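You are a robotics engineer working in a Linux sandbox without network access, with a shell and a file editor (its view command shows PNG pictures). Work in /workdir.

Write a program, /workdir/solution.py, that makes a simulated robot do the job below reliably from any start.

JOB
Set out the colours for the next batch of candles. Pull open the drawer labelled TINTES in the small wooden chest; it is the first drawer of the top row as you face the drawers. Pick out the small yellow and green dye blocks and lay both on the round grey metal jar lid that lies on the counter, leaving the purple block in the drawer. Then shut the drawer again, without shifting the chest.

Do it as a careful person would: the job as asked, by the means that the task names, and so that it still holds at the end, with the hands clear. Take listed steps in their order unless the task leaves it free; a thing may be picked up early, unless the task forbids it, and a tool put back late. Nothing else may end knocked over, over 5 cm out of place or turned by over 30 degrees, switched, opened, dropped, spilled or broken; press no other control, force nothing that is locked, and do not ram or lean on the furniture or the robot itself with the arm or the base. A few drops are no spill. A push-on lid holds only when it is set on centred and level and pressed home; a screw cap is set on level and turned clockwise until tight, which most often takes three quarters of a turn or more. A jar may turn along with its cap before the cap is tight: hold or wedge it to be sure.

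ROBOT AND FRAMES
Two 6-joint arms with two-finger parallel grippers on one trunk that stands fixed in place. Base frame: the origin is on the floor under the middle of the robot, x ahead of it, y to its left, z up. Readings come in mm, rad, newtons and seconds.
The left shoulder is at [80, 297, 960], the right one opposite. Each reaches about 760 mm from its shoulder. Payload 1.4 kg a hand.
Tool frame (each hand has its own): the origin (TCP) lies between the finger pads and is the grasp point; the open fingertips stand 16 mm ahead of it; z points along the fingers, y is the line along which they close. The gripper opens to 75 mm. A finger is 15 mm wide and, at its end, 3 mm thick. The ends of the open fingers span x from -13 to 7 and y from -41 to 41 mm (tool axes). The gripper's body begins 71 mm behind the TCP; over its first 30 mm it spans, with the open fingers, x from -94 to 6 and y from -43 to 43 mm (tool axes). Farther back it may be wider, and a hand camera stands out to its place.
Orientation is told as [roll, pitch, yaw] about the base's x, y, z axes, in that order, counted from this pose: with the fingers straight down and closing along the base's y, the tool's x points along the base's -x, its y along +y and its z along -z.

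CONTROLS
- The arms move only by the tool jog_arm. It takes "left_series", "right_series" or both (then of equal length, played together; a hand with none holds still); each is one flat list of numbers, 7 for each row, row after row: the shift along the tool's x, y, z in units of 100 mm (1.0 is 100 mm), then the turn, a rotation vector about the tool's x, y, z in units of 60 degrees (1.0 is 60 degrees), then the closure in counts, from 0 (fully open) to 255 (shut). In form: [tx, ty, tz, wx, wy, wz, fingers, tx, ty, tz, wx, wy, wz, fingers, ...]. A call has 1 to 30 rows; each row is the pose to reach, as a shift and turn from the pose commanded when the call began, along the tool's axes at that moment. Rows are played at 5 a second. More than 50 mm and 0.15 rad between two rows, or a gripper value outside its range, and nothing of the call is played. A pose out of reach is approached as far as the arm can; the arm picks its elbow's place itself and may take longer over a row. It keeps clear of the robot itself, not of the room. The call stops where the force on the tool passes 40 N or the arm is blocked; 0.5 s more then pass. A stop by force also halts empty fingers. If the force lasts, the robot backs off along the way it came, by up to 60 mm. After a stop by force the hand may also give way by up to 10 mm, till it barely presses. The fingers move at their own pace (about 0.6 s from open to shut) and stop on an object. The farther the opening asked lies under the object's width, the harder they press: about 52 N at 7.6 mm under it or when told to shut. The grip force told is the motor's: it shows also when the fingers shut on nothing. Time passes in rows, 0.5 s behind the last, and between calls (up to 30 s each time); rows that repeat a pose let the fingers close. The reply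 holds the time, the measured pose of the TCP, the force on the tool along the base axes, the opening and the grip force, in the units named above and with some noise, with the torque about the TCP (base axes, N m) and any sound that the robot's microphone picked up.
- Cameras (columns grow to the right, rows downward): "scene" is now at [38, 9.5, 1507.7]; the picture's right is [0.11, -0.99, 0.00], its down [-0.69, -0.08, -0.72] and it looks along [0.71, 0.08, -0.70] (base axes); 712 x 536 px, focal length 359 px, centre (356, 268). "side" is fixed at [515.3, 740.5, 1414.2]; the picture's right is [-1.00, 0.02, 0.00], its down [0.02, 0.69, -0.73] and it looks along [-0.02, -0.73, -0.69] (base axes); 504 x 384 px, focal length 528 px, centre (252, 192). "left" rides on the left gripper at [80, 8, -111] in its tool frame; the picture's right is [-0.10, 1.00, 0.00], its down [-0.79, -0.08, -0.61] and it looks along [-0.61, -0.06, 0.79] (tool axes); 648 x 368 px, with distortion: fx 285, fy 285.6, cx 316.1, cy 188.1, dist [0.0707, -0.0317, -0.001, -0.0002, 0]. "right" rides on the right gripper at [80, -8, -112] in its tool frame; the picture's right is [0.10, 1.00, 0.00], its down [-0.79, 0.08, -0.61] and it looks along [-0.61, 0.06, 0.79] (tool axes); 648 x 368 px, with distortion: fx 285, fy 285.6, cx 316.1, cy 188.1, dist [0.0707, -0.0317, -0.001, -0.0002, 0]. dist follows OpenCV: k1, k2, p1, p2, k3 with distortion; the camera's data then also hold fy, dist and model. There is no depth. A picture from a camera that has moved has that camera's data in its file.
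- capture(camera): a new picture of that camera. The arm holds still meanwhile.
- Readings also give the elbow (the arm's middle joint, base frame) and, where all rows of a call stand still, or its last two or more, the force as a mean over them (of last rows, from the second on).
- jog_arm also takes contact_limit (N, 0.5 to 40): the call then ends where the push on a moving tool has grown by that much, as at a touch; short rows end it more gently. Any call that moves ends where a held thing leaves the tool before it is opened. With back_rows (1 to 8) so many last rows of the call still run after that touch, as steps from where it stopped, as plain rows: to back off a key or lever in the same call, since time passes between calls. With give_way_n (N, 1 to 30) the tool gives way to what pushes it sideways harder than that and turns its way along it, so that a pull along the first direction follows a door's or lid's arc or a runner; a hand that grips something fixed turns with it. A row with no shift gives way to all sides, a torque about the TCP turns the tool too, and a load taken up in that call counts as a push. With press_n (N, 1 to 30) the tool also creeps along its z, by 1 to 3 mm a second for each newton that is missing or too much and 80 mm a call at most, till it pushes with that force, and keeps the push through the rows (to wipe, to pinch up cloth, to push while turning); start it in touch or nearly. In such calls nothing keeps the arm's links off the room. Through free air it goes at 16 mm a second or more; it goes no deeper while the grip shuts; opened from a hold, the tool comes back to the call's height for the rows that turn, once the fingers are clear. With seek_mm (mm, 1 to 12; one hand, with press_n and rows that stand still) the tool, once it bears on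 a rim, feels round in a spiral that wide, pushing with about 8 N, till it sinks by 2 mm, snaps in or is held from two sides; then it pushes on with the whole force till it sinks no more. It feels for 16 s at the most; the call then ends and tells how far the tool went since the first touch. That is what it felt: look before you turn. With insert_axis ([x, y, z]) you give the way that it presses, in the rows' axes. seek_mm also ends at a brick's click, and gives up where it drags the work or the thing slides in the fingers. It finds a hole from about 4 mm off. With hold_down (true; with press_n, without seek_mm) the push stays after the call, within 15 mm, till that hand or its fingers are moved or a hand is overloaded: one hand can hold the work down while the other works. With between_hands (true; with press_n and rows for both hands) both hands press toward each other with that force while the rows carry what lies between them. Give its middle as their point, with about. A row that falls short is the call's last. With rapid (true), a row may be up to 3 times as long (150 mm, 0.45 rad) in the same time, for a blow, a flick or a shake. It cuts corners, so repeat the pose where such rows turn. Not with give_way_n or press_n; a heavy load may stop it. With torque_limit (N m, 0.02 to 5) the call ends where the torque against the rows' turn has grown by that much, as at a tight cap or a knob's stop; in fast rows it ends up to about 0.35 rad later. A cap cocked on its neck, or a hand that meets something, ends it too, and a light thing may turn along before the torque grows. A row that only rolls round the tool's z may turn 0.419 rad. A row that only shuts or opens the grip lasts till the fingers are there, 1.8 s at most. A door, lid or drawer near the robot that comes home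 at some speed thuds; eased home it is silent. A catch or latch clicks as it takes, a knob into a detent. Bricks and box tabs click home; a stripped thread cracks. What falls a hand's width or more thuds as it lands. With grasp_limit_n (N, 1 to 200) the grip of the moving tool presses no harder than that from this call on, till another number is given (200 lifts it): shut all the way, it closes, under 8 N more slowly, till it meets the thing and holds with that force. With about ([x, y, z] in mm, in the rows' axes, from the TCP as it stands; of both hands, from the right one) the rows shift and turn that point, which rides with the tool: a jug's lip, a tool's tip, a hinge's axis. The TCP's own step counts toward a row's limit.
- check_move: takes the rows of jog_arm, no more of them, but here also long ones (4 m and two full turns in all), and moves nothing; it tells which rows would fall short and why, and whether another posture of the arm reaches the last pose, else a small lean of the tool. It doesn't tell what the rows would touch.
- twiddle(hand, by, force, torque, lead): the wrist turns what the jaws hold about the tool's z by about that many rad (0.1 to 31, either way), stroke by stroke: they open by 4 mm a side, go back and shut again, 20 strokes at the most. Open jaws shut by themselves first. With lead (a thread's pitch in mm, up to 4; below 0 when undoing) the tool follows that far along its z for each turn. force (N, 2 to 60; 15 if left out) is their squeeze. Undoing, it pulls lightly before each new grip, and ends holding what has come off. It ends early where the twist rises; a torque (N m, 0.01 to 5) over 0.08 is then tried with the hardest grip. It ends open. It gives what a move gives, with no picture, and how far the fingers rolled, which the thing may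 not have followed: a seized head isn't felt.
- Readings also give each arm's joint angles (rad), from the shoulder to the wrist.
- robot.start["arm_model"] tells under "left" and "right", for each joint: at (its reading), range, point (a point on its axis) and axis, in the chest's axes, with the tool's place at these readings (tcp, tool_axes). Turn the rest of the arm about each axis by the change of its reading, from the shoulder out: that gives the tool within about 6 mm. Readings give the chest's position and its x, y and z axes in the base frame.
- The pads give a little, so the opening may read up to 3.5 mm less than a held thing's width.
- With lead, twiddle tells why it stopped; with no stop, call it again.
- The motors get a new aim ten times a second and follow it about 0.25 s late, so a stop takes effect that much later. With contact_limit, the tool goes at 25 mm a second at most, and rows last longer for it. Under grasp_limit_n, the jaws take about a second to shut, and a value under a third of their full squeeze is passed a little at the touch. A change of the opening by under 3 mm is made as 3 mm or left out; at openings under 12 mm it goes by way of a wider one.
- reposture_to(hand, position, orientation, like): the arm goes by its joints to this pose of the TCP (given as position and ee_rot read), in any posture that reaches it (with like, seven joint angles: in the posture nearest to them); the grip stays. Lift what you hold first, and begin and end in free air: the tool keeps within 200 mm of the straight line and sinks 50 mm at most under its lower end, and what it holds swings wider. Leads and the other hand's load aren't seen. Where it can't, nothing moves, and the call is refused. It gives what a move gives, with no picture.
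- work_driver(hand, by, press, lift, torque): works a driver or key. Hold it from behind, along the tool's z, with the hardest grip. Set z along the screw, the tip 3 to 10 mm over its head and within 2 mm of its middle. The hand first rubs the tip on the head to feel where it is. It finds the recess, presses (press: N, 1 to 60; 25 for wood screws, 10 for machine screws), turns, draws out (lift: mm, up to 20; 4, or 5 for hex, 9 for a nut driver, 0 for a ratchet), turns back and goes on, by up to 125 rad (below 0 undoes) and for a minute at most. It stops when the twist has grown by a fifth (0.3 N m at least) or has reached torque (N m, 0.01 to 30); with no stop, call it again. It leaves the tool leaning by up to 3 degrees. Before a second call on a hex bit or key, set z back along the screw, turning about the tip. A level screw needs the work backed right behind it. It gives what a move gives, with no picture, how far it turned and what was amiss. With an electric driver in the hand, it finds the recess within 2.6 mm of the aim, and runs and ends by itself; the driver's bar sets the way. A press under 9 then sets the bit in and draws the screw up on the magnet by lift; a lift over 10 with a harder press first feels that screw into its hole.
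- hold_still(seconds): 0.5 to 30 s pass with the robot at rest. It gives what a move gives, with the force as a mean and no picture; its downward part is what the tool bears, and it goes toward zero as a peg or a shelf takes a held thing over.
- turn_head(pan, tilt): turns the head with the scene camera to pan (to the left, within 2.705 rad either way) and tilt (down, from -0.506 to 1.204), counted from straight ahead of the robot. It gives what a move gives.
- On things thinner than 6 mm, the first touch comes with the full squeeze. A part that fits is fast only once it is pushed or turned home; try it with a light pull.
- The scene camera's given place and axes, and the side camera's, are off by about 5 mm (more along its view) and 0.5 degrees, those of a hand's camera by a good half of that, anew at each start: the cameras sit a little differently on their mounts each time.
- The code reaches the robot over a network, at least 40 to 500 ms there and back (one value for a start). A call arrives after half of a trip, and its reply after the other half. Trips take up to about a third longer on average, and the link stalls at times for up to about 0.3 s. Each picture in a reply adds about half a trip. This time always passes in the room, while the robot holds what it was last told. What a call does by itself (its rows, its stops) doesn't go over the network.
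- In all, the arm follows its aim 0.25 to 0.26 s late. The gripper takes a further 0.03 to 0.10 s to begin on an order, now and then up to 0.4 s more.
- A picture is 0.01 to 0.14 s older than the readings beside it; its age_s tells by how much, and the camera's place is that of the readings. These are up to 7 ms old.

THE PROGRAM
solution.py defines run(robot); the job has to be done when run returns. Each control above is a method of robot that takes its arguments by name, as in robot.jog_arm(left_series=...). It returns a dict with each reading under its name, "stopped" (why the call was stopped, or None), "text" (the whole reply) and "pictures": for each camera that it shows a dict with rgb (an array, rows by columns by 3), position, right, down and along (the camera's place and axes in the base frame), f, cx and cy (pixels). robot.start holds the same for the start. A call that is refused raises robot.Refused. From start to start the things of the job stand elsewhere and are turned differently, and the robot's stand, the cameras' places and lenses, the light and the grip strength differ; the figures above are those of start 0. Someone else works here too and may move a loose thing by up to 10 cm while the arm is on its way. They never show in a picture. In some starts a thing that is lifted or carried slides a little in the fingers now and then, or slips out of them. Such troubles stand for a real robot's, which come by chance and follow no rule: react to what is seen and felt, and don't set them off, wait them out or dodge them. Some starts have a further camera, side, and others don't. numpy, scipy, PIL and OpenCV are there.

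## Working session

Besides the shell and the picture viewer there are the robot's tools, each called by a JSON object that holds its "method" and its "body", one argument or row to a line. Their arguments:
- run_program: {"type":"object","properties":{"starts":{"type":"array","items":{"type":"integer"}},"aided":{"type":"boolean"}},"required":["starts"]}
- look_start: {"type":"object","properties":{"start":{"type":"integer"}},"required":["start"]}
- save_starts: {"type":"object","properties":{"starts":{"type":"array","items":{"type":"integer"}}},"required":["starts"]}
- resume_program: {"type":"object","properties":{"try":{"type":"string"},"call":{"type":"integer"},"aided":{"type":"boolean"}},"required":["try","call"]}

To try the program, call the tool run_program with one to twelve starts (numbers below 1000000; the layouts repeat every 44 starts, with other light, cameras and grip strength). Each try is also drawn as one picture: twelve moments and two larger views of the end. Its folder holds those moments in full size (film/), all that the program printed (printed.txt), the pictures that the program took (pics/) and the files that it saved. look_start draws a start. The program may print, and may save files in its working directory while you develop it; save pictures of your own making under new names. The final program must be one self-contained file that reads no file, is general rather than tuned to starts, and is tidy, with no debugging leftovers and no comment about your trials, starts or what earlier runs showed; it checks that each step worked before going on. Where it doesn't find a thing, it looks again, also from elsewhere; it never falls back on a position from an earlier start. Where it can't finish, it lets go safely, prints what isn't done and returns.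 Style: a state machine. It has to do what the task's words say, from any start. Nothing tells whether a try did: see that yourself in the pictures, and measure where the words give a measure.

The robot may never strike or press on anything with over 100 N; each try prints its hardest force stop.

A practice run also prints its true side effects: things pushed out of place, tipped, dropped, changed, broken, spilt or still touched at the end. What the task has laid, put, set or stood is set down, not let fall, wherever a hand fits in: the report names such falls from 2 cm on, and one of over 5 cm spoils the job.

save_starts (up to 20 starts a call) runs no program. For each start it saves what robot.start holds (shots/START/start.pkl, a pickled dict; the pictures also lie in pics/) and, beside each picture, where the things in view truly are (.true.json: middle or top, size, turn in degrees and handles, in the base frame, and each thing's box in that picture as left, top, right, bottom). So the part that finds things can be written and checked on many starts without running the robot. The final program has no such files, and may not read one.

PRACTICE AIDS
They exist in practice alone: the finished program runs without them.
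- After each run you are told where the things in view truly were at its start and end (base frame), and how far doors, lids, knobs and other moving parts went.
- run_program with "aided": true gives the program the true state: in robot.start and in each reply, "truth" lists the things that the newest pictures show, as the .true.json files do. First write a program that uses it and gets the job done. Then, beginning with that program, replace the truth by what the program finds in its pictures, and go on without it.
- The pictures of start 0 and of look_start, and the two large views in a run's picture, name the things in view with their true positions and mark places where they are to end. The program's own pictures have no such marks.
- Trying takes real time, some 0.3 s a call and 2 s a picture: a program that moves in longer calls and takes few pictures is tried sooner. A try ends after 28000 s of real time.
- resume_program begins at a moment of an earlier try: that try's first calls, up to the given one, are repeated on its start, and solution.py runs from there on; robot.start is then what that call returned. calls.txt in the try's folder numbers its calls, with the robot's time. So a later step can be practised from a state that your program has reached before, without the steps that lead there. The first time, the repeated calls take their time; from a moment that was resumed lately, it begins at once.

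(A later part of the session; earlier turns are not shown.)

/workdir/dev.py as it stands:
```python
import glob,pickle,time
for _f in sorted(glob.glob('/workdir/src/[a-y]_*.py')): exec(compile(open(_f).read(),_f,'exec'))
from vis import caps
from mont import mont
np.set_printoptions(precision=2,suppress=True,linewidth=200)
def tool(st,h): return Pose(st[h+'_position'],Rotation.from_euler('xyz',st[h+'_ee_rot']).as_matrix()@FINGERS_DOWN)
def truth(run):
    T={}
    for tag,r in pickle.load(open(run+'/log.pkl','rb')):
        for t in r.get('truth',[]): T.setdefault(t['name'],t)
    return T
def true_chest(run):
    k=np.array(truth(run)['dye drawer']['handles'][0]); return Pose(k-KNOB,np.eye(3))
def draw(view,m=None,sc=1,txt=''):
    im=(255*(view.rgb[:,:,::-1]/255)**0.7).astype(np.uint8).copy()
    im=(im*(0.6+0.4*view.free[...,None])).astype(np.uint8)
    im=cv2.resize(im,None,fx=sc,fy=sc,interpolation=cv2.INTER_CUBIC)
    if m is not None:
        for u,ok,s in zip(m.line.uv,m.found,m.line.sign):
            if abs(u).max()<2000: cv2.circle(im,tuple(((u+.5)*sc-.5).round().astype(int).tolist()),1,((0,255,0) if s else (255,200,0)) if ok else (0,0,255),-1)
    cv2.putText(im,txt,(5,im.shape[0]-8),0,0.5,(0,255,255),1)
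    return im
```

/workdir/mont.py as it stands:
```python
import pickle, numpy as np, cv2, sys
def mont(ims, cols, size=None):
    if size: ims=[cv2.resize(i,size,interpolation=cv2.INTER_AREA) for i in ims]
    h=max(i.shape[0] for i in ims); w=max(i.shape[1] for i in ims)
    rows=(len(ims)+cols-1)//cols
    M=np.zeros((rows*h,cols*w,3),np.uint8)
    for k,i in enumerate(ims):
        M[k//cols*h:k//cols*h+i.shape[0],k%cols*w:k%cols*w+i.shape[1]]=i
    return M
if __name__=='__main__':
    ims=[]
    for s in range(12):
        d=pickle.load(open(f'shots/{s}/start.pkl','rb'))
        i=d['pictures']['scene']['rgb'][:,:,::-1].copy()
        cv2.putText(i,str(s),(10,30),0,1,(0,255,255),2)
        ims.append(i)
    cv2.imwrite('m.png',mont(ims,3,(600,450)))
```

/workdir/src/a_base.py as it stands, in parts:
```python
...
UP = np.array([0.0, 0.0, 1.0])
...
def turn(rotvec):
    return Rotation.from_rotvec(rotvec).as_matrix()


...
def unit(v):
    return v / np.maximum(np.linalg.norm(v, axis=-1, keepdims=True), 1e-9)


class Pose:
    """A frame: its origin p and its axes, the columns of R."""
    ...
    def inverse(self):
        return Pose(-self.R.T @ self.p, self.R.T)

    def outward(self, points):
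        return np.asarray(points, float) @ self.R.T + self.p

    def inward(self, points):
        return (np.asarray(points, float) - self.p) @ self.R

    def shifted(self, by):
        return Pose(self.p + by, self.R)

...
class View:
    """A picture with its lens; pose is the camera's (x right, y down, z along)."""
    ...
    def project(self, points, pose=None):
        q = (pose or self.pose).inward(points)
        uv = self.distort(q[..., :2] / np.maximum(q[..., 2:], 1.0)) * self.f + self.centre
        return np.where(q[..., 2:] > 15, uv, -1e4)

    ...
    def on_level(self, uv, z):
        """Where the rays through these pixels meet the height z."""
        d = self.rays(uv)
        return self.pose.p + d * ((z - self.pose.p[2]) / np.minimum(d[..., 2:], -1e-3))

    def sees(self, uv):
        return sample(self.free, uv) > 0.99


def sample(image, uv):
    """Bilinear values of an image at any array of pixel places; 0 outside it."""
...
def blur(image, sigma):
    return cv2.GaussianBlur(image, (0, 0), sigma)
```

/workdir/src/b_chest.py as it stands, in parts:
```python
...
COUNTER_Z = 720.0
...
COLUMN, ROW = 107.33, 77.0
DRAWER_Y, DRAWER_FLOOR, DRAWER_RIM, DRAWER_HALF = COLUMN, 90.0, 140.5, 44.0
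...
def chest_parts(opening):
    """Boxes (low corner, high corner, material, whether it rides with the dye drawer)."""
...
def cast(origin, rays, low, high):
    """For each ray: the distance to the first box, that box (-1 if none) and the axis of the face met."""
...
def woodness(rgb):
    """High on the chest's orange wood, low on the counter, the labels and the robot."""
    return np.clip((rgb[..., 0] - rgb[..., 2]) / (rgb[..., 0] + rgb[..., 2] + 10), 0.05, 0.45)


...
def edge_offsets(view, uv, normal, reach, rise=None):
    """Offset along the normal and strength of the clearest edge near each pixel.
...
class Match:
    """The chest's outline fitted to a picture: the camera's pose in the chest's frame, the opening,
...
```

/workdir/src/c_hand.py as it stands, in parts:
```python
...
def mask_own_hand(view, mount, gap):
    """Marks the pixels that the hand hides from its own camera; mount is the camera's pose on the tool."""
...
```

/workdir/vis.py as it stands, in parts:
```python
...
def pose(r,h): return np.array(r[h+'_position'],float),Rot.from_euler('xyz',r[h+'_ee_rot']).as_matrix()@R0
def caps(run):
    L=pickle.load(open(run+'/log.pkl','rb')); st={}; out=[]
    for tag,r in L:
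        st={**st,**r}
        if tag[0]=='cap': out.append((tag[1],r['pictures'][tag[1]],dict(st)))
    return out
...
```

```bash
cd /workdir && cat > t6.py <<'EOF'
from dev import *
D=pickle.load(open('an1.pkl','rb'))
def hsv(c): 
    h=cv2.cvtColor(np.float32(c).reshape(1,1,3)/255,cv2.COLOR_RGB2HSV)[0,0]; return '%3d/%.2f/%.2f'%tuple(h)
for s in (5,7,17,28,84):
    run='runs/007_start%d'%s; C=caps(run); ch=true_chest(run)
    for r in D[s][1]:
        c,p,st=C[r['k']]; op=[t['now'] for t in st['truth'] if t['name']=='dye drawer']
        if not op or op[0]<80 or r['share']<.85 or r['k']%2: continue
        v=View(p); cam=ch.inverse()@Pose(*r['true']); lo,hi,_,_=chest_parts(op[0]); o=[]; mask_own_hand(v,tool(st,c).inverse()@v.pose,st[c+'_finger_gap'])
        for n,P in (('Y',(43,24,98)),('G',(53,0,98)),('P',(64.4,-24,98)),('floor',(62,22,90)),('floor',(85,0,90)),('top',(op[0]+20,-60,162))):
            P=np.array(P,float)+[-op[0],DRAWER_Y,0]; u=v.project(P,cam)
            ok=cast(cam.p,unit(P-cam.p)[None],lo,hi)[0][0]>np.linalg.norm(P-cam.p)-1 and v.sees(u)
            o.append(n+' '+(hsv(sample(blur(v.rgb,1.2),u)) if ok else '-'*13))
        if '-' not in o[1]: print(s,r['k'],c[0],' '.join(o))
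EOF
python t6.py
```

```text
5 8 r Y  35/0.55/0.37 G  99/0.31/0.27 P 298/0.28/0.21 floor  25/0.46/0.24 floor  28/0.73/0.23 top  30/0.51/0.56
5 10 r Y  35/0.59/0.32 G  99/0.33/0.24 P 302/0.25/0.18 floor  25/0.49/0.21 floor  28/0.74/0.21 top  30/0.52/0.50
5 12 r Y ------------- G  99/0.32/0.28 P 293/0.30/0.22 floor  25/0.45/0.25 floor  28/0.74/0.23 top  30/0.52/0.58
5 22 l Y ------------- G  96/0.59/0.17 P 305/0.55/0.16 floor ------------- floor  27/0.75/0.22 top  29/0.65/0.52
7 10 r Y  42/0.80/0.80 G 109/0.47/0.44 P ------------- floor  27/0.63/0.37 floor  27/0.74/0.27 top -------------
7 12 l Y  41/0.51/0.66 G 108/0.27/0.43 P 279/0.26/0.26 floor  29/0.42/0.49 floor  26/0.79/0.18 top -------------
7 14 l Y  42/0.52/0.65 G 112/0.27/0.43 P 282/0.25/0.26 floor  28/0.43/0.50 floor  27/0.81/0.18 top  21/0.07/0.11
7 16 l Y  41/0.53/0.72 G 110/0.27/0.47 P 282/0.24/0.30 floor  28/0.43/0.55 floor  28/0.78/0.20 top -------------
7 20 l Y ------------- G 113/0.46/0.35 P 283/0.50/0.22 floor ------------- floor  28/0.69/0.19 top  30/0.57/0.48
28 8 r Y  37/0.52/0.34 G 106/0.28/0.26 P 284/0.34/0.24 floor  26/0.48/0.24 floor  27/0.69/0.23 top  28/0.52/0.56
28 10 r Y  36/0.55/0.30 G 106/0.32/0.23 P 288/0.30/0.22 floor  25/0.53/0.22 floor  27/0.70/0.21 top  28/0.52/0.55
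28 12 r Y  34/0.52/0.32 G 105/0.33/0.23 P 283/0.36/0.21 floor  24/0.46/0.22 floor  28/0.74/0.19 top  28/0.53/0.52
28 18 r Y  38/0.80/0.31 G 106/0.37/0.22 P ------------- floor  26/0.63/0.21 floor  26/0.70/0.21 top -------------
28 22 l Y ------------- G 107/0.54/0.20 P 285/0.54/0.18 floor ------------- floor ------------- top  30/0.60/0.47
84 8 r Y  36/0.56/0.34 G 109/0.27/0.26 P 288/0.28/0.23 floor  22/0.42/0.23 floor  28/0.73/0.20 top -------------
84 10 r Y  36/0.56/0.31 G 103/0.32/0.22 P 288/0.27/0.23 floor  25/0.48/0.20 floor  29/0.73/0.20 top -------------
84 12 r Y  36/0.53/0.29 G 107/0.29/0.23 P 288/0.33/0.20 floor  25/0.40/0.21 floor  29/0.75/0.18 top -------------
84 18 r Y  39/0.82/0.29 G 106/0.44/0.23 P 289/0.42/0.19 floor  27/0.71/0.19 floor  27/0.69/0.23 top -------------
84 22 l Y  37/0.72/0.30 G  99/0.48/0.19 P 301/0.46/0.16 floor  24/0.62/0.19 floor  27/0.76/0.20 top  29/0.61/0.47
```

```bash
cd /workdir && cat > src/d_things.py <<'EOF'


LID_RADIUS, LID_HEIGHT = 36.0, 12.0
BLOCK_WIDTH, BLOCK_HEIGHT = 14.0, 8.0
FLAT = np.array([BLOCK_WIDTH, BLOCK_WIDTH, BLOCK_HEIGHT])
ON_EDGE = np.array([BLOCK_WIDTH, BLOCK_HEIGHT, BLOCK_WIDTH])
CORNERS = np.array([(x, y, z) for x in (-0.5, 0.5) for y in (-0.5, 0.5) for z in (-0.5, 0.5)])


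def circle(count):
    angles = np.arange(count) * 2 * np.pi / count
    return np.c_[np.cos(angles), np.sin(angles), 0 * angles]


def level_grid(centre, half, step):
    """Points of a level square grid, as rows along x and columns along y."""
    x, y = np.meshgrid(*(np.arange(-h, h + step / 2, step) for h in np.broadcast_to(half, 2)), indexing="ij")
    return np.dstack([x, y, 0 * x]) + centre


def search_chest(view, opening):
    """The likeliest poses of the chest in a wide picture: wood where it should be, none on the labels or around."""
    wood = blur(woodness(blur(view.rgb, 0.6)), 1.2) - 0.05
    inside = [(x, y, 162) for x in (15, 75, 135) for y in np.linspace(-150, 150, 6)]
    inside += [(-4, y, z) for y in np.linspace(-145, 145, 4) for z in (18, 95)]
    labels = [(-4 - opening * (c == r == 1), c * COLUMN + y, 60 + r * ROW)
              for c in (-1, 0, 1) for r in (0, 1) for y in (-22, 22)]
    outside = [(x, y, z) for x, z in ((-35, 0), (168, 162)) for y in np.linspace(-150, 150, 6)]
    outside += [(x, y, z) for x, z in ((0, 10), (140, 162)) for y in (-185, 185)]
    places = level_grid([560, -100, COUNTER_Z], [320, 500], 8.0).reshape(-1, 3)
    found = []
    for yaw in np.radians(np.arange(-42, 43, 6)):
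        axes, score = turn(UP * yaw), 0
        for points, weight in ((inside, 1.0), (labels, -0.5), (outside, -0.5)):
            score += weight * sample(wood, view.project(places[:, None] + np.array(points) @ axes.T)).mean(1)
        found.append((score.max(), Pose(places[score.argmax()], axes)))
    return [pose for _, pose in sorted(found, key=lambda item: -item[0])[:3]]


def search_lid(view, centre, half, shown):
    """The place near `centre` that looks most like the lid's grey round top, and how much (0 to 1)."""
    step, rim = 2.0, int(LID_RADIUS / 2) + 3
    grid = level_grid(centre, np.add(half, rim * step), step)
    rgb = blur(sample(blur(view.rgb, 0.7), view.project(grid)), 0.7)
    known = cv2.erode(shown(grid).astype(np.float32), np.ones((3, 3)))
    slope = np.dstack(np.gradient(np.log(rgb.mean(-1) + 15)))
    slope /= np.linalg.norm(slope, axis=-1, keepdims=True) + 0.025
    rows, columns = grid.shape[0] - 2 * rim, grid.shape[1] - 2 * rim
    score, seen, spokes = np.zeros((rows, columns)), np.zeros((rows, columns)), circle(48)[:, :2]
    for spoke in spokes:
        i, j = np.round(rim + spoke * LID_RADIUS / step).astype(int)
        window = np.s_[i:i + rows, j:j + columns]
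        score += known[window] * (np.abs(slope[window] @ spoke) - np.abs(slope[window] @ (spoke[::-1] * [1, -1])))
        seen += known[window]
    colourful = blur((rgb.max(-1) - rgb.min(-1)) / (rgb.max(-1) + 20), 6)[rim:rim + rows, rim:rim + columns]
    score = score / np.maximum(seen, 0.7 * len(spokes)) - 2 * np.maximum(colourful - 0.25, 0)
    i, j = np.unravel_index(score.argmax(), score.shape)
    return grid[i + rim, j + rim], score[i, j]


def fit_lid(view, top, height_spread, shown):
    """Fits the lid's upper edge to the picture: the middle of its top, and the share of the edge found."""
    start, spokes = np.array(top, float), circle(60)
    weight = np.diag(1 / np.array([10, 10, height_spread]) ** 2)
    for reach in (3, 2.5, 2, 2):
        points = top + spokes * LID_RADIUS
        uv = view.project(points)
        normal = unit((np.roll(uv, 1, 0) - np.roll(uv, -1, 0))[:, ::-1] * [1, -1])
        offset, strength = edge_offsets(view, uv, normal, reach)
        rows = np.stack([((view.project(points + axis) - uv) * normal).sum(1) for axis in np.eye(3)], 1)
        trust, step = np.clip((strength - 0.04) / 0.12, 0, 1) * shown(points), np.zeros(3)
        for _ in range(5):
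            w = trust / (1 + (offset - rows @ step) ** 2) ** 2
            step = np.linalg.solve((rows.T * w) @ rows + weight, (rows.T * w) @ offset - weight @ (top - start))
        top = top + step
    return top, np.mean((trust > 0.2) & (np.abs(offset - rows @ step) < 1.0))


def dye_share(rgb, colour):
    """How much each pixel has this block's colour, from 0 to 1; the chest's wood has none of the three."""
    red, green, blue = np.moveaxis(rgb / (rgb.max(-1, keepdims=True) + 8), -1, 0)
    greener, redder = green - 0.55 * blue - 0.45 * red, red - green
    if colour == "yellow":
        return np.clip(greener / 0.12, 0, 1) * np.clip(redder / 0.04 + 1.5, 0, 1) * np.clip((red - blue) / 0.15 - 1, 0, 1)
    if colour == "green":
        return np.clip(greener / 0.15, 0, 1) * np.clip(-redder / 0.08 - 0.5, 0, 1)
    return np.clip(-greener / 0.12 - 0.3, 0, 1)


def search_block(view, colour, floor, allowed, shown):
    """The point of the level grid `floor` on which this block seems to lie, and how clearly (0 to 1)."""
    top = floor + UP * BLOCK_HEIGHT
    step = np.linalg.norm(floor[1, 0] - floor[0, 0])
    known = shown(top).astype(np.float32)
    share = sample(dye_share(blur(view.rgb, 0.8), colour), view.project(top)) * known
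    x, y = np.mgrid[-14:15, -14:15] * step
    core, ring = np.hypot(x, y) < 7, (np.hypot(x, y) > 12) & (np.hypot(x, y) < 18)
    means = [cv2.filter2D(share, -1, np.float32(k / k.sum()), borderType=cv2.BORDER_CONSTANT)
             / np.maximum(cv2.filter2D(known, -1, np.float32(k / k.sum()), borderType=cv2.BORDER_CONSTANT), least)
             for k, least in ((core, 0.5), (ring, 0.25))]
    score = (means[0] - means[1]) * allowed
    best = np.unravel_index(score.argmax(), score.shape)
    return floor[best], score[best]


def fit_block(view, colour, foot, shown):
    """Fits a block that lies near `foot`, flat or on edge. Gives its pose, its size and the share of its top seen."""
    middle = view.project(foot + UP * BLOCK_HEIGHT)
    pixels = np.dstack(np.meshgrid(*(np.arange(-48, 49.0) + c for c in middle)))
    known = cv2.erode(shown(view.on_level(pixels, foot[2] + BLOCK_HEIGHT)).astype(np.float32), np.ones((3, 3)))
    rgb = sample(blur(view.rgb, 0.8), pixels)
    share = dye_share(rgb, colour)
    share = np.clip(share / max(np.median(share[45:52, 45:52]), 0.4), 0, 1)
    change = np.stack(np.gradient(np.dstack([np.log(rgb + 10) / 1.7, 0.5 * share]), axis=(1, 0)), -1)
    change *= (known / (np.linalg.norm(change, axis=(2, 3)) + 0.08))[..., None, None]
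    inside = np.float32((2 * share - 1) * known)
    along, best = np.linspace(-0.36, 0.36, 5)[:, None], (-np.inf,)
    for size, yaws, handicap in ((FLAT, range(0, 90, 4), 0.0), (ON_EDGE, range(0, 180, 6), 0.12)):
        feet = level_grid(foot, 9.0, 0.6).reshape(-1, 3)
        shifts = view.project(feet + UP * size[2]) - view.project(foot + UP * size[2]) + 48 - middle
        for yaw in np.radians(yaws):
            block = Pose(foot + UP * size[2] / 2, turn(UP * yaw))
            face = level_grid(UP / 2, 0.3, 0.3).reshape(-1, 3)
            score = 0.5 * sample(inside, view.project(block.outward(face * size)) + shifts[:, None]).mean(1)
            for out, tangent in zip(circle(4), np.roll(circle(4), 1, 0)):
                edges = [(out + UP) / 2 + along * tangent]
                if (view.pose.p - block.p) @ block.R @ out > 0.3 * view.pose.p[2] - 0.3 * foot[2]:
                    edges.append((out - UP) / 2 + along * tangent)
                for edge, weight in zip(edges, (1.0, 0.4)):
                    uv = view.project(block.outward(edge * size))
                    rise = np.linalg.norm(change @ unit((uv[-1] - uv[0])[::-1] * [1, -1]), axis=-1)
                    score += weight / 4 * sample(np.float32(rise - 0.25 * known), uv + shifts[:, None]).mean(1)
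            if score.max() - handicap > best[0]:
                best = (score.max() - handicap, block.shifted(feet[score.argmax()] - foot), size)
    _, block, size = best
    return block, size, shown(block.outward(level_grid(UP / 2, 0.5, 0.125) * size)).mean()
EOF
cat >> dev.py <<'EOF'
def shower(v,ch,op):
    lo,hi,_,_=chest_parts(op); o=ch.inward(v.pose.p)
    def shown(P):
        Q=ch.inward(P).reshape(-1,3)-o
        return v.sees(v.project(P))&(cast(o,unit(Q),lo,hi)[0]>np.linalg.norm(Q,axis=1)-0.5).reshape(P.shape[:-1])
    return shown
EOF
cat > t7.py <<'EOF'
from dev import *
D=pickle.load(open('an1.pkl','rb'))
for s in (5,7,17,23,28,84):
    run='runs/007_start%d'%s; C=caps(run); ch=true_chest(run); lid=np.array(truth(run)['metal jar lid']['centre'])+[0,0,6]; op=0
    for r in D[s][1]:
        c,p,st=C[r['k']]; o=[t['now'] for t in st['truth'] if t['name']=='dye drawer']; op=o[0] if o else op
        if r['share']<.8: continue
        v=View(p); mask_own_hand(v,tool(st,c).inverse()@v.pose,st[c+'_finger_gap']); v.pose=Pose(*r['true']); sh=shower(v,ch,op); o=[]
        t=time.time()
        if op>80:
          for n,P,yaw in (('yellow',(40.4,24,90),0),('green',(52.4,0,90),20),('purple',(64.4,-24,90),40)):
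            P=ch.outward(np.array(P,float)+[-op,DRAWER_Y,0]); fl=level_grid(ch.outward([50-op,DRAWER_Y,90]),[50,44],1.5)
            f,sc=search_block(v,n,fl,1,sh); vis=sh(level_grid(P+[0,0,8],7,2)).mean()
            if vis>0.1 or sc>0.2:
                b,size,seen=fit_block(v,n,f,sh); o.append('%s v%.1f s%.2f %s %3d%s'%(n[0],vis,sc,(b.p-P)[:2].round(1),(np.degrees(np.arctan2(b.R[1,0],b.R[0,0]))-yaw+45)%90-45,'E' if size[2]>9 else ''))
        vis=sh(lid+circle(20)*36).mean()
        f,sc=search_lid(v,lid+[21,13,0],150,sh)
        if vis>0.3 or sc>0.3:
            top,share=fit_lid(v,f,4,sh); o.append('LID v%.1f s%.2f %s %.2f'%(vis,sc,(top-lid).round(1),share))
        if o and (s in(5,7) or 'LID' in o[-1] and r['k']>19 or s==17): print(s,r['k'],c[0],' | '.join(o))
print(time.time()-t)
EOF
python t7.py | sed 's/  */ /g'
```

```text
5 0 l LID v0.6 s0.66 [ 0.9 -0.9 -1.1] 0.58
5 3 r LID v0.5 s0.50 [-4.2 -3.9 0.9] 0.43
5 6 r LID v0.7 s0.63 [-4.2 -3.6 0.7] 0.60
5 8 r y v0.6 s0.51 [-1.4 -0.8] 0E | g v1.0 s0.94 [-2. 1.] 8 | p v1.0 s1.00 [-0.5 0.1] 0 | LID v1.0 s0.72 [ 1.3 2. -3. ] 0.93
5 9 r y v0.1 s0.16 [ 14.5 -20.9] -2 | g v0.9 s0.84 [-5.3 1. ] -13E | p v1.0 s1.00 [-0.5 0.4] 0 | LID v1.0 s0.72 [ 1.2 1.4 -2.8] 0.95
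5 10 r y v0.8 s0.58 [-2.6 -1.7] 0E | g v1.0 s0.96 [-2. 0.1] -8 | p v1.0 s1.00 [-0.5 0.1] 0 | LID v1.0 s0.71 [ 1.3 1.6 -3. ] 0.87
5 11 r y v0.2 s0.15 [0.7 1.3] -14 | g v1.0 s0.86 [-0.2 0.1] -8 | p v1.0 s1.00 [-0.5 0.1] 0 | LID v1.0 s0.70 [ 1.7 1.2 -3.5] 0.92
5 12 r y v0.2 s0.35 [ 0.4 -0.2] 4 | g v1.0 s0.91 [-0.8 1. ] 0 | p v1.0 s1.00 [-0.5 0.4] 0 | LID v1.0 s0.72 [ 1.4 2.1 -3. ] 0.95
5 13 r y v0.5 s0.47 [-1.1 -0.8] 0E | g v1.0 s0.95 [-2.6 0.4] -4 | p v1.0 s1.00 [-0.5 0.1] 0 | LID v1.0 s0.72 [ 0.7 0.9 -2.3] 0.95
5 14 r p v0.5 s0.78 [-4.1 1.9] -4E | LID v0.7 s0.63 [-0.2 -0. -0.9] 0.58
5 15 r y v1.0 s0.72 [-0.8 0.7] 0 | g v1.0 s0.96 [-1.4 -0.5] 0 | p v1.0 s0.94 [-1.4 1. ] -4 | LID v1.0 s0.66 [-1.4 0.4 -0.5] 0.85
5 19 r y v0.8 s0.63 [-3.2 0.4] 0E | g v1.0 s0.98 [-2. 1.] 0 | p v1.0 s1.00 [-0.5 0.4] -4
5 20 l p v0.1 s0.10 [12.7 71.5] -20
5 21 l y v1.0 s0.65 [-0.5 0.4] 0 | g v1.0 s0.98 [-1.4 1. ] 0 | p v1.0 s1.00 [-0.5 0.1] 0
5 22 l y v0.0 s0.30 [ 7.9 -8.3] 16 | g v1.0 s0.96 [-0.5 4. ] -4 | p v1.0 s1.00 [-0.2 2.5] 3
5 23 l y v0.0 s0.33 [ 10.9 -23. ] 0E | g v0.8 s0.21 [-0.2 0.1] -20 | p v1.0 s0.99 [-0.2 -0.5] 3
5 24 l LID v1.0 s0.73 [ 1.3 -0.1 -1.9] 0.95
5 25 l LID v1.0 s0.76 [ 0.9 -0.6 -1.4] 0.95
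5 26 l LID v1.0 s0.75 [ 1.3 -0.8 -0.2] 0.97
7 3 l LID v0.8 s0.70 [-0.9 -1. 0.1] 0.77
7 4 l LID v0.6 s0.60 [-0.8 -1. -0.3] 0.57
7 5 l LID v0.6 s0.55 [-0.3 -0.6 -0.1] 0.53
7 6 l LID v0.5 s0.42 [-32.2 -12.9 -0.1] 0.43
7 8 r LID v0.6 s0.47 [-0.3 -0.4 -0.1] 0.55
7 9 r y v1.0 s0.80 [-0.5 0.7] 0 | g v1.0 s0.99 [-0.8 0.1] 0 | p v1.0 s1.00 [0.1 0.7] 8
7 10 r y v1.0 s0.85 [-0.2 0.1] 0 | g v1.0 s0.99 [-1.1 -0.8] 0
7 11 r y v1.0 s0.83 [-0.2 -0.2] 0 | g v0.8 s0.40 [-3.5 -4.7] 10E
7 12 l y v1.0 s0.78 [0.7 0.1] 0 | g v1.0 s0.97 [0.1 1. ] 8 | p v1.0 s1.00 [1.6 0.4] -4 | LID v0.7 s0.62 [ 1.5 0.1 -1.4] 0.63
7 13 l y v0.6 s0.76 [-1.1 -0.5] 0E | g v1.0 s0.98 [0.1 0.4] 0 | p v1.0 s0.99 [1. 0.4] 3 | LID v0.6 s0.54 [ 1.1 0.3 -0.9] 0.57
7 14 l y v1.0 s0.82 [0.7 0.1] 0 | g v1.0 s0.98 [0.1 1. ] 8 | p v1.0 s1.00 [1. 0.4] 0 | LID v0.7 s0.60 [ 1.9 0.7 -1.4] 0.63
7 15 l y v0.8 s0.74 [ 1.6 -0.2] -2 | g v1.0 s0.99 [0.1 1. ] 0 | p v1.0 s1.00 [1. 0.4] 0 | LID v0.3 s0.39 [-13.9 2.4 0.3] 0.33
7 16 l y v0.9 s0.84 [ 0.4 -0.5] 0 | g v1.0 s0.97 [-0.2 0.7] 0 | p v1.0 s1.00 [1. 0.4] 0 | LID v0.5 s0.45 [ 0.4 -0. -0.6] 0.48
7 17 l y v1.0 s0.79 [0.7 0.1] 0 | g v1.0 s0.98 [0.1 1. ] 8 | p v1.0 s1.00 [1.3 0.4] 0 | LID v0.6 s0.57 [ 1.4 0.3 -1.1] 0.57
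7 18 l y v0.0 s0.34 [ 15.1 -23.3] 16 | g v0.2 s0.25 [0.4 0.4] -4 | p v1.0 s0.99 [0.7 0.4] 3 | LID v0.8 s0.69 [ 1.5 0.2 -1.2] 0.75
7 19 l y v1.0 s0.78 [0.7 0.4] 0 | g v1.0 s1.00 [0.1 0.4] 0 | p v1.0 s1.00 [ 0.1 -0.2] 0 | LID v1.0 s0.70 [ 3.2 0.2 -2.5] 1.00
7 20 l y v0.0 s0.23 [ 7.3 -7.7] 24 | g v1.0 s0.99 [0.7 3.7] 0 | p v1.0 s1.00 [0.7 2.5] 0
7 21 l y v0.0 s0.29 [ 4. -14.9] -42 | g v1.0 s0.87 [1. 0.7] -8 | p v1.0 s0.99 [0.7 0.1] 0
7 23 l y v1.0 s0.84 [ 0.7 -0.2] -2 | g v1.0 s0.97 [ 0.1 -0.5] 0 | p v1.0 s1.00 [ 1. -0.5] 0
7 24 l LID v1.0 s0.74 [-3.2 4. 1.6] 0.95
7 25 l LID v1.0 s0.77 [-3.2 3.4 0.9] 0.93
17 1 r LID v1.0 s0.71 [ 0.1 1.5 -1.2] 0.97
17 3 r LID v0.6 s0.61 [ 2.1 1.4 -2.4] 0.58
17 6 r LID v1.0 s0.74 [ 1.7 1.3 -1.6] 0.85
17 8 r p v0.0 s0.20 [ 9.1 61.6] -22E
17 9 l LID v1.0 s0.71 [ 2.1 -0.9 -2.4] 0.93
17 10 l LID v0.8 s0.72 [ 2.1 -0.8 -1.8] 0.80
17 11 l LID v0.8 s0.73 [ 3.5 -0.3 -1.6] 0.77
23 20 l LID v1.0 s0.74 [ 1.4 1.7 -2.8] 0.97
23 21 l LID v1.0 s0.73 [ 1.6 1.9 -2.8] 0.97
23 22 l LID v1.0 s0.73 [ 1.3 1.7 -2.7] 0.95
23 23 l LID v1.0 s0.74 [ 1.4 1.6 -2.6] 0.95
23 24 l LID v0.8 s0.73 [ 0.3 1. -1.8] 0.78
23 25 l LID v1.0 s0.74 [ 1.4 1.5 -2.8] 0.97
23 26 l LID v0.7 s0.65 [-0.9 -0.7 -0.7] 0.58
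23 31 l LID v1.0 s0.68 [-0.6 1. -1.4] 0.95
23 32 l LID v1.0 s0.72 [ 1.6 0.4 -1.6] 0.95
23 33 l LID v1.0 s0.77 [ 5.2 -1.1 1.3] 0.93
23 34 l LID v1.0 s0.75 [5.7 0.2 0.4] 0.97
28 24 l LID v1.0 s0.69 [ 2.6 -1.4 -3. ] 0.97
28 25 l LID v1.0 s0.72 [ 2.7 -1.6 -2. ] 0.95
28 26 l LID v1.0 s0.67 [ 3.7 -2.6 -2.5] 0.87
84 21 l p v0.8 s0.94 [-0.2 -0.2] 3 | LID v1.0 s0.66 [ 2.1 0.9 -2.1] 0.97
84 22 l y v0.9 s0.64 [-3.5 0.7] 0E | g v1.0 s0.97 [-1.4 1. ] -4 | p v1.0 s1.00 [-0.2 -0.2] 0 | LID v0.4 s0.30 [-0.2 -0.7 -0.2] 0.33
84 25 l LID v1.0 s0.71 [ 1.4 0.1 -1.5] 0.95
84 26 l LID v1.0 s0.73 [-3.7 0.9 -0.3] 0.97
84 27 l LID v1.0 s0.72 [-5. -0.1 -1.1] 0.95
0.17171025276184082
```

```bash
cd /workdir && cat > t8.py <<'EOF'
from dev import *
D=pickle.load(open('an1.pkl','rb')); ims=[]
for s,k in ((5,10),(7,14),(84,22),(28,18)):
    run='runs/007_start%d'%s; C=caps(run); ch=true_chest(run); r=[r for r in D[s][1] if r['k']==k][0]
    c,p,st=C[k]; op=[t['now'] for t in st['truth'] if t['name']=='dye drawer'][0]; v=View(p); v.pose=Pose(*r['true'])
    for n,P,yaw in (('yellow',(40.4,24,94),0),('green',(52.4,0,94),20)):
        B=Pose(ch.outward(np.array(P,float)+[-op,DRAWER_Y,0]),turn(UP*np.radians(yaw))); u=v.project(B.p); S=7
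        px=np.dstack(np.meshgrid(*(np.arange(-24,24,1/S)+c for c in u)))
        rgb=sample(v.rgb,px); sh=sample(dye_share(blur(v.rgb,.8),n),px)
        for im in ((255*(rgb[:,:,::-1]/rgb.max())**.7).astype(np.uint8).copy(),np.dstack([sh*255]*3).astype(np.uint8)):
            for q in v.project(B.outward(CORNERS*FLAT)): cv2.circle(im,tuple(((q-u+24)*S).astype(int).tolist()),2,(0,0,255),-1)
            ims.append(im)
cv2.imwrite('m.png',mont(ims,4))
EOF
python t8.py
```

```text
(no output)
```

View /workdir/m.png

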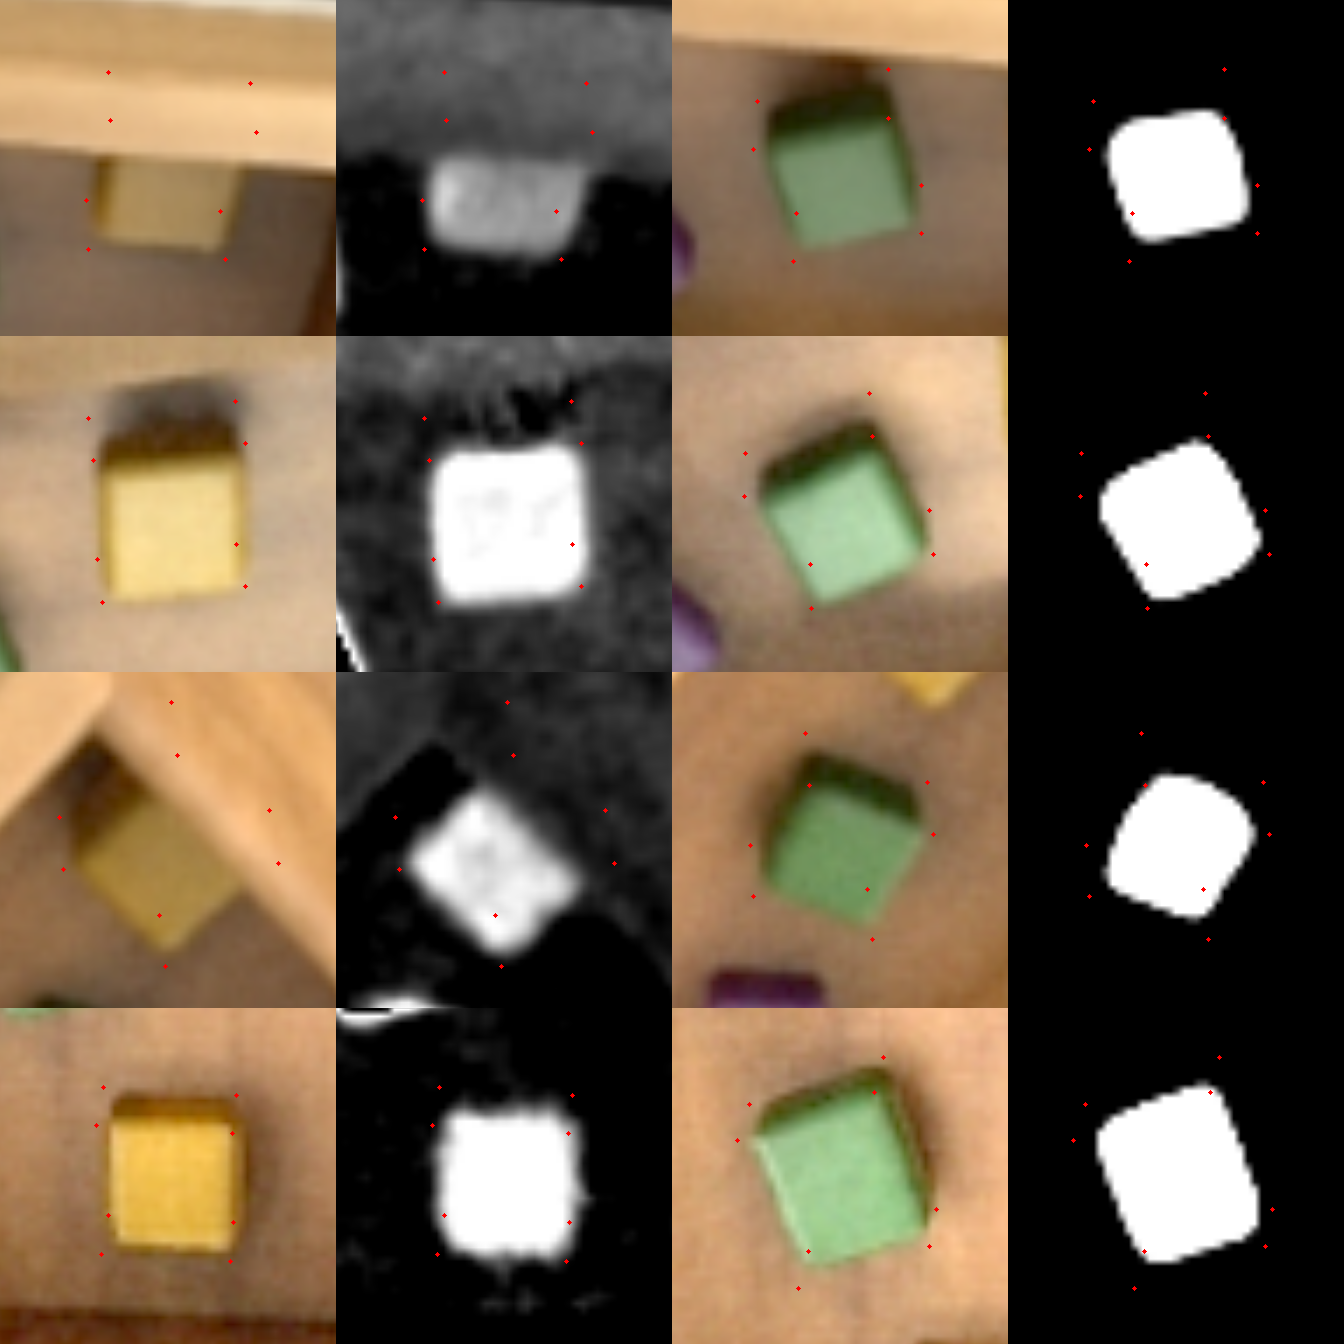

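```bash
cd /workdir && python - <<'EOF'
s=open('src/d_things.py').read()
i=s.index('def dye_share'); j=s.index('def search_block'); k=s.index('def fit_block')
dye='''def dye_share(rgb, colour):
    """How much each pixel has this block's colour, from 0 to 1; the chest's wood has none of the three."""
    red, green, blue = np.moveaxis(rgb / (rgb.max(-1, keepdims=True) + 8), -1, 0)
    greener, redder = green - 0.55 * blue - 0.45 * red, red - green
    signs = {"yellow": [greener / 0.12, redder / 0.04 + 1.5, (red - blue) / 0.15 - 1],
             "green": [greener / 0.15, -redder / 0.08 - 0.5],
             "purple": [-greener / 0.12 - 0.3]}
    return np.clip(signs[colour], 0, 1).prod(0)


'''
fit='''def fit_block(view, colour, foot, shown):
    """Fits a block that lies near `foot`, flat or on edge: its pose, its size, and how much of its top was seen."""
    step, half = 0.5, 40
    grid = level_grid(foot + UP * BLOCK_HEIGHT, 2 * half * step, step)
    known = cv2.erode(shown(grid[::2, ::2]).astype(np.float32), np.ones((3, 3)))
    known = cv2.resize(known, grid.shape[:2])
    rgb = sample(blur(view.rgb, 0.6), view.project(grid))
    dye = np.abs(rgb @ [-0.45, 1, -0.55]) * np.clip(4 * dye_share(rgb, colour), 0, 1)
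    away = np.linalg.norm(grid[..., :2] - foot[:2], axis=-1)
    core, around = dye[(away < 7) & (known > 0.5)], dye[(away > 13) & (known > 0.5)]
    if min(len(core), len(around)) < 20:
        return None, FLAT, 0.0
    low = np.median(around)
    own = np.float32(np.clip(2 * (dye - low) / max(np.percentile(core, 70) - low, 1.0) - 1, -1, 1) * known)
    slant = (foot - view.pose.p)[:2] / (view.pose.p[2] - foot[2])
    best = (-np.inf,)
    for size, yaws, handicap in ((FLAT, range(0, 90, 3), 0), (ON_EDGE, range(0, 180, 6), 80)):
        for yaw in np.radians(yaws):
            corners = (CORNERS * (size - [1.4, 1.4, 0])) @ turn(UP * yaw).T + UP * (size[2] / 2 - BLOCK_HEIGHT)
            flat = ((corners[:, :2] + corners[:, 2:] * slant) / step + half)[:, ::-1]
            whole, top = np.zeros((2, 2 * half + 1, 2 * half + 1), np.float32)
            for mask, outline in ((whole, flat), (top, flat[1::2])):
                cv2.fillConvexPoly(mask, cv2.convexHull(np.int32(outline * 16)), 1, shift=4)
            on_top = cv2.matchTemplate(own, top, cv2.TM_CCORR)
            score = on_top + 0.7 * cv2.matchTemplate(own.clip(0), whole - top, cv2.TM_CCORR) - handicap
            score[away[half:-half, half:-half] > 11] = -np.inf
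            at = np.unravel_index(score.argmax(), score.shape)
            if score[at] > best[0]:
                middle = grid[at[0] + half, at[1] + half] + UP * (size[2] / 2 - BLOCK_HEIGHT)
                best = (score[at], Pose(middle, turn(UP * yaw)), size, on_top[at] / top.sum())
    return best[1:]
'''
s=s[:i]+dye+s[j:k]+fit
s=s.replace('LID_RADIUS, LID_HEIGHT = 36.0','LID_RADIUS, LID_HEIGHT = 35.7')
open('src/d_things.py','w').write(s)
t=open('t7.py').read()
t=t.replace("b,size,seen=fit_block(v,n,f,sh); o.append('%s v%.1f s%.2f %s %3d%s'%(n[0],vis,sc,","b,size,seen=fit_block(v,n,f,sh); b=b or Pose(P,np.eye(3)); o.append('%s v%.1f s%.2f f%.2f %s %3d%s'%(n[0],vis,sc,seen,").replace("if vis>0.3 or sc>0.3:","if 0:").replace("if o and (s in(5,7) or 'LID' in o[-1] and r['k']>19 or s==17)","if o").replace(",('purple',(64.4,-24,90),40)","")
open('t7.py','w').write(t)
EOF
python t7.py | sed 's/  */ /g'
```

```text
5 8 r y v0.6 s0.51 f0.39 [-0.9 0.5] 0 | g v1.0 s0.94 f0.75 [-1.4 0.5] 1
5 9 r y v0.1 s0.16 f0.22 [ 15.1 -21. ] 18E | g v0.9 s0.84 f0.55 [-1.9 0.5] -5
5 10 r y v0.8 s0.58 f0.49 [-0.9 0. ] 0 | g v1.0 s0.96 f0.77 [-1.4 0. ] -2
5 11 r y v0.2 s0.15 f0.12 [0.1 0. ] -3 | g v1.0 s0.86 f0.72 [-1.4 0. ] 1
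5 12 r y v0.2 s0.35 f0.11 [-0.4 0.5] 0 | g v1.0 s0.91 f0.70 [-1.4 0.5] 1
5 13 r y v0.5 s0.47 f0.29 [-0.9 0.5] -3 | g v1.0 s0.95 f0.76 [-1.4 0.5] -5
5 15 r y v1.0 s0.72 f0.73 [-0.9 0. ] 0 | g v1.0 s0.96 f0.79 [-1.4 0. ] 1
5 19 r y v0.8 s0.63 f0.54 [-0.9 -0.5] 3 | g v1.0 s0.98 f0.71 [-1.4 0.5] 1
5 21 l y v1.0 s0.65 f0.71 [-0.4 0. ] -3 | g v1.0 s0.98 f0.69 [-1.4 1. ] 1
5 22 l y v0.0 s0.30 f0.09 [ 8.6 -6.5] 15 | g v1.0 s0.96 f0.74 [-0.4 3.5] 1
5 23 l y v0.0 s0.33 f0.16 [ 11.6 -20.5] 0 | g v0.8 s0.21 f0.00 [-1.4 10.5] -20
7 9 r y v1.0 s0.80 f0.67 [-0.9 0. ] 0 | g v1.0 s0.99 f0.70 [-0.9 0. ] 1
7 10 r y v1.0 s0.85 f0.73 [-0.4 -0.5] 3 | g v1.0 s0.99 f0.70 [-0.4 -0.5] 1
7 11 r y v1.0 s0.83 f0.71 [-0.4 -1. ] -3 | g v0.8 s0.40 f0.00 [ 3.6 -10.5] -20
7 12 l y v1.0 s0.78 f0.77 [0.6 0. ] 0 | g v1.0 s0.97 f0.77 [0.1 0.5] 1
7 13 l y v0.6 s0.76 f0.48 [0.6 0. ] 0 | g v1.0 s0.98 f0.78 [0.1 0.5] -5
7 14 l y v1.0 s0.82 f0.78 [0.6 0. ] 0 | g v1.0 s0.98 f0.78 [0.1 0.5] 1
7 15 l y v0.8 s0.74 f0.58 [0.6 0. ] 0 | g v1.0 s0.99 f0.75 [0.1 0.5] 1
7 16 l y v0.9 s0.84 f0.77 [0.6 0. ] 0 | g v1.0 s0.97 f0.76 [0.1 0.5] 1
7 17 l y v1.0 s0.79 f0.75 [0.6 0. ] 0 | g v1.0 s0.98 f0.74 [0.1 0.5] -5
7 18 l y v0.0 s0.34 f0.05 [ 11.1 -18. ] 30 | g v0.2 s0.25 f0.07 [0.1 0. ] 7
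7 19 l y v1.0 s0.78 f0.73 [0.6 0.5] 0 | g v1.0 s1.00 f0.74 [0.6 0.5] 1
7 20 l y v0.0 s0.23 f0.16 [ 4.1 -8. ] 33 | g v1.0 s0.99 f0.74 [0.6 3.5] 1
7 21 l y v0.0 s0.29 f0.22 [ 11.1 -11.5] 0 | g v1.0 s0.87 f0.54 [0.6 1. ] 1
7 23 l y v1.0 s0.84 f0.73 [ 0.1 -0.5] 3 | g v1.0 s0.97 f0.75 [ 0.1 -0.5] 1
28 8 r y v0.8 s0.67 f0.52 [-0.9 -0.5] 0 | g v1.0 s0.95 f0.75 [-1.4 0. ] 1
28 9 r y v0.2 s0.16 f0.01 [ -1.4 -28. ] 18 | g v1.0 s0.89 f0.73 [-1.4 0.5] -5
28 10 r y v1.0 s0.67 f0.75 [-0.9 0. ] 0 | g v1.0 s0.96 f0.74 [-1.4 0. ] 1
28 11 r y v0.2 s0.20 f0.12 [0.1 0. ] -3 | g v1.0 s0.85 f0.65 [-1.4 0. ] 1
28 12 r y v0.5 s0.44 f0.24 [-0.9 0. ] 0 | g v1.0 s0.96 f0.73 [-1.4 0.5] 1
28 13 r y v0.6 s0.56 f0.37 [-0.9 -0.5] 0 | g v1.0 s0.97 f0.75 [-1.4 0. ] 1
28 15 r y v1.0 s0.81 f0.78 [-0.9 0. ] -3 | g v1.0 s0.96 f0.78 [-1.4 0. ] 1
28 16 r y v1.0 s0.98 f0.72 [-0.9 0. ] -3 | g v0.6 s1.00 f0.43 [-0.9 -0.5] 1
28 18 r y v1.0 s0.97 f0.75 [-0.4 -1. ] -3 | g v1.0 s0.95 f0.77 [-0.9 -1.5] 1
28 19 r y v0.9 s0.62 f0.61 [-0.9 0. ] 0 | g v1.0 s0.98 f0.73 [-1.4 0.5] 1
28 21 l y v0.6 s0.76 f0.29 [-0.4 0. ] 3 | g v1.0 s0.99 f0.70 [-0.9 1. ] 1
28 22 l y v0.0 s0.22 f0.02 [ 18.1 -19. ] 36 | g v0.5 s0.56 f0.15 [-0.4 3.5] 1
28 23 l y v0.0 s0.24 f0.32 [ 7.6 -15. ] 0 | g v1.0 s0.67 f0.81 [-1.4 3. ] -8E
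84 8 r y v0.9 s0.63 f0.57 [-0.9 0. ] 0 | g v1.0 s0.95 f0.74 [-1.4 0. ] -2
84 9 r y v0.5 s0.44 f0.22 [-0.9 -0.5] 3 | g v1.0 s0.94 f0.74 [-1.4 0. ] -2
84 10 r y v1.0 s0.64 f0.74 [-0.9 -0.5] 0 | g v1.0 s0.96 f0.77 [-1.4 0. ] 1
84 11 r y v0.5 s0.47 f0.26 [-1.4 0.5] -3 | g v0.7 s0.95 f0.53 [-1.4 0. ] -2
84 12 r y v0.6 s0.64 f0.35 [-1.4 0. ] 0 | g v1.0 s0.96 f0.79 [-1.4 0. ] -2
84 13 r y v0.8 s0.61 f0.55 [-0.9 0. ] 0 | g v1.0 s0.95 f0.76 [-1.4 0. ] 1
84 15 r y v1.0 s0.88 f0.76 [-0.9 0.5] 3 | g v1.0 s0.98 f0.75 [-0.9 0. ] 1
84 16 r y v1.0 s0.94 f0.72 [-0.4 -3.5] 3 | g v1.0 s0.96 f0.72 [-0.4 -3. ] 1
84 18 r y v1.0 s0.95 f0.78 [-0.4 -1.5] 3 | g v1.0 s0.97 f0.73 [-0.4 -2. ] 1
84 19 r y v0.9 s0.68 f0.60 [-1.4 0. ] 0 | g v1.0 s0.98 f0.75 [-1.4 0.5] 1
84 22 l y v0.9 s0.64 f0.51 [-0.4 0.5] 0 | g v1.0 s0.97 f0.68 [-0.9 1. ] 1
84 23 l y v0.0 s0.30 f0.11 [ 8.1 -6.5] 12 | g v1.0 s0.97 f0.71 [-0.4 3.5] 1
84 24 l y v0.0 s0.25 f0.35 [ 4.6 -24.5] -6 | g v0.6 s0.00 f0.00 [0. 0.] -20
0.14200735092163086
```

```bash
cd /workdir && cat > t9.py <<'EOF'
from dev import *
D=pickle.load(open('an1.pkl','rb')); ims=[]
for s,k in ((7,20),(7,21),(7,10),(7,9)):
    run='runs/007_start%d'%s; C=caps(run); ch=true_chest(run); r=[r for r in D[s][1] if r['k']==k][0]
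    c,p,st=C[k]; op=[t['now'] for t in st['truth'] if t['name']=='dye drawer'][0]; v=View(p); mask_own_hand(v,tool(st,c).inverse()@v.pose,st[c+'_finger_gap'])
    m=Match(v,ch.inverse()@Pose(*r['true']),op,np.diag([2,2,2,.005,.005,.005,0.5])**2,search=False)
    ims.append(draw(v,m,3)[:660,480:1480])
cv2.imwrite('m.png',mont(ims,2))
EOF
python t9.py
```

```text
(no output)
```

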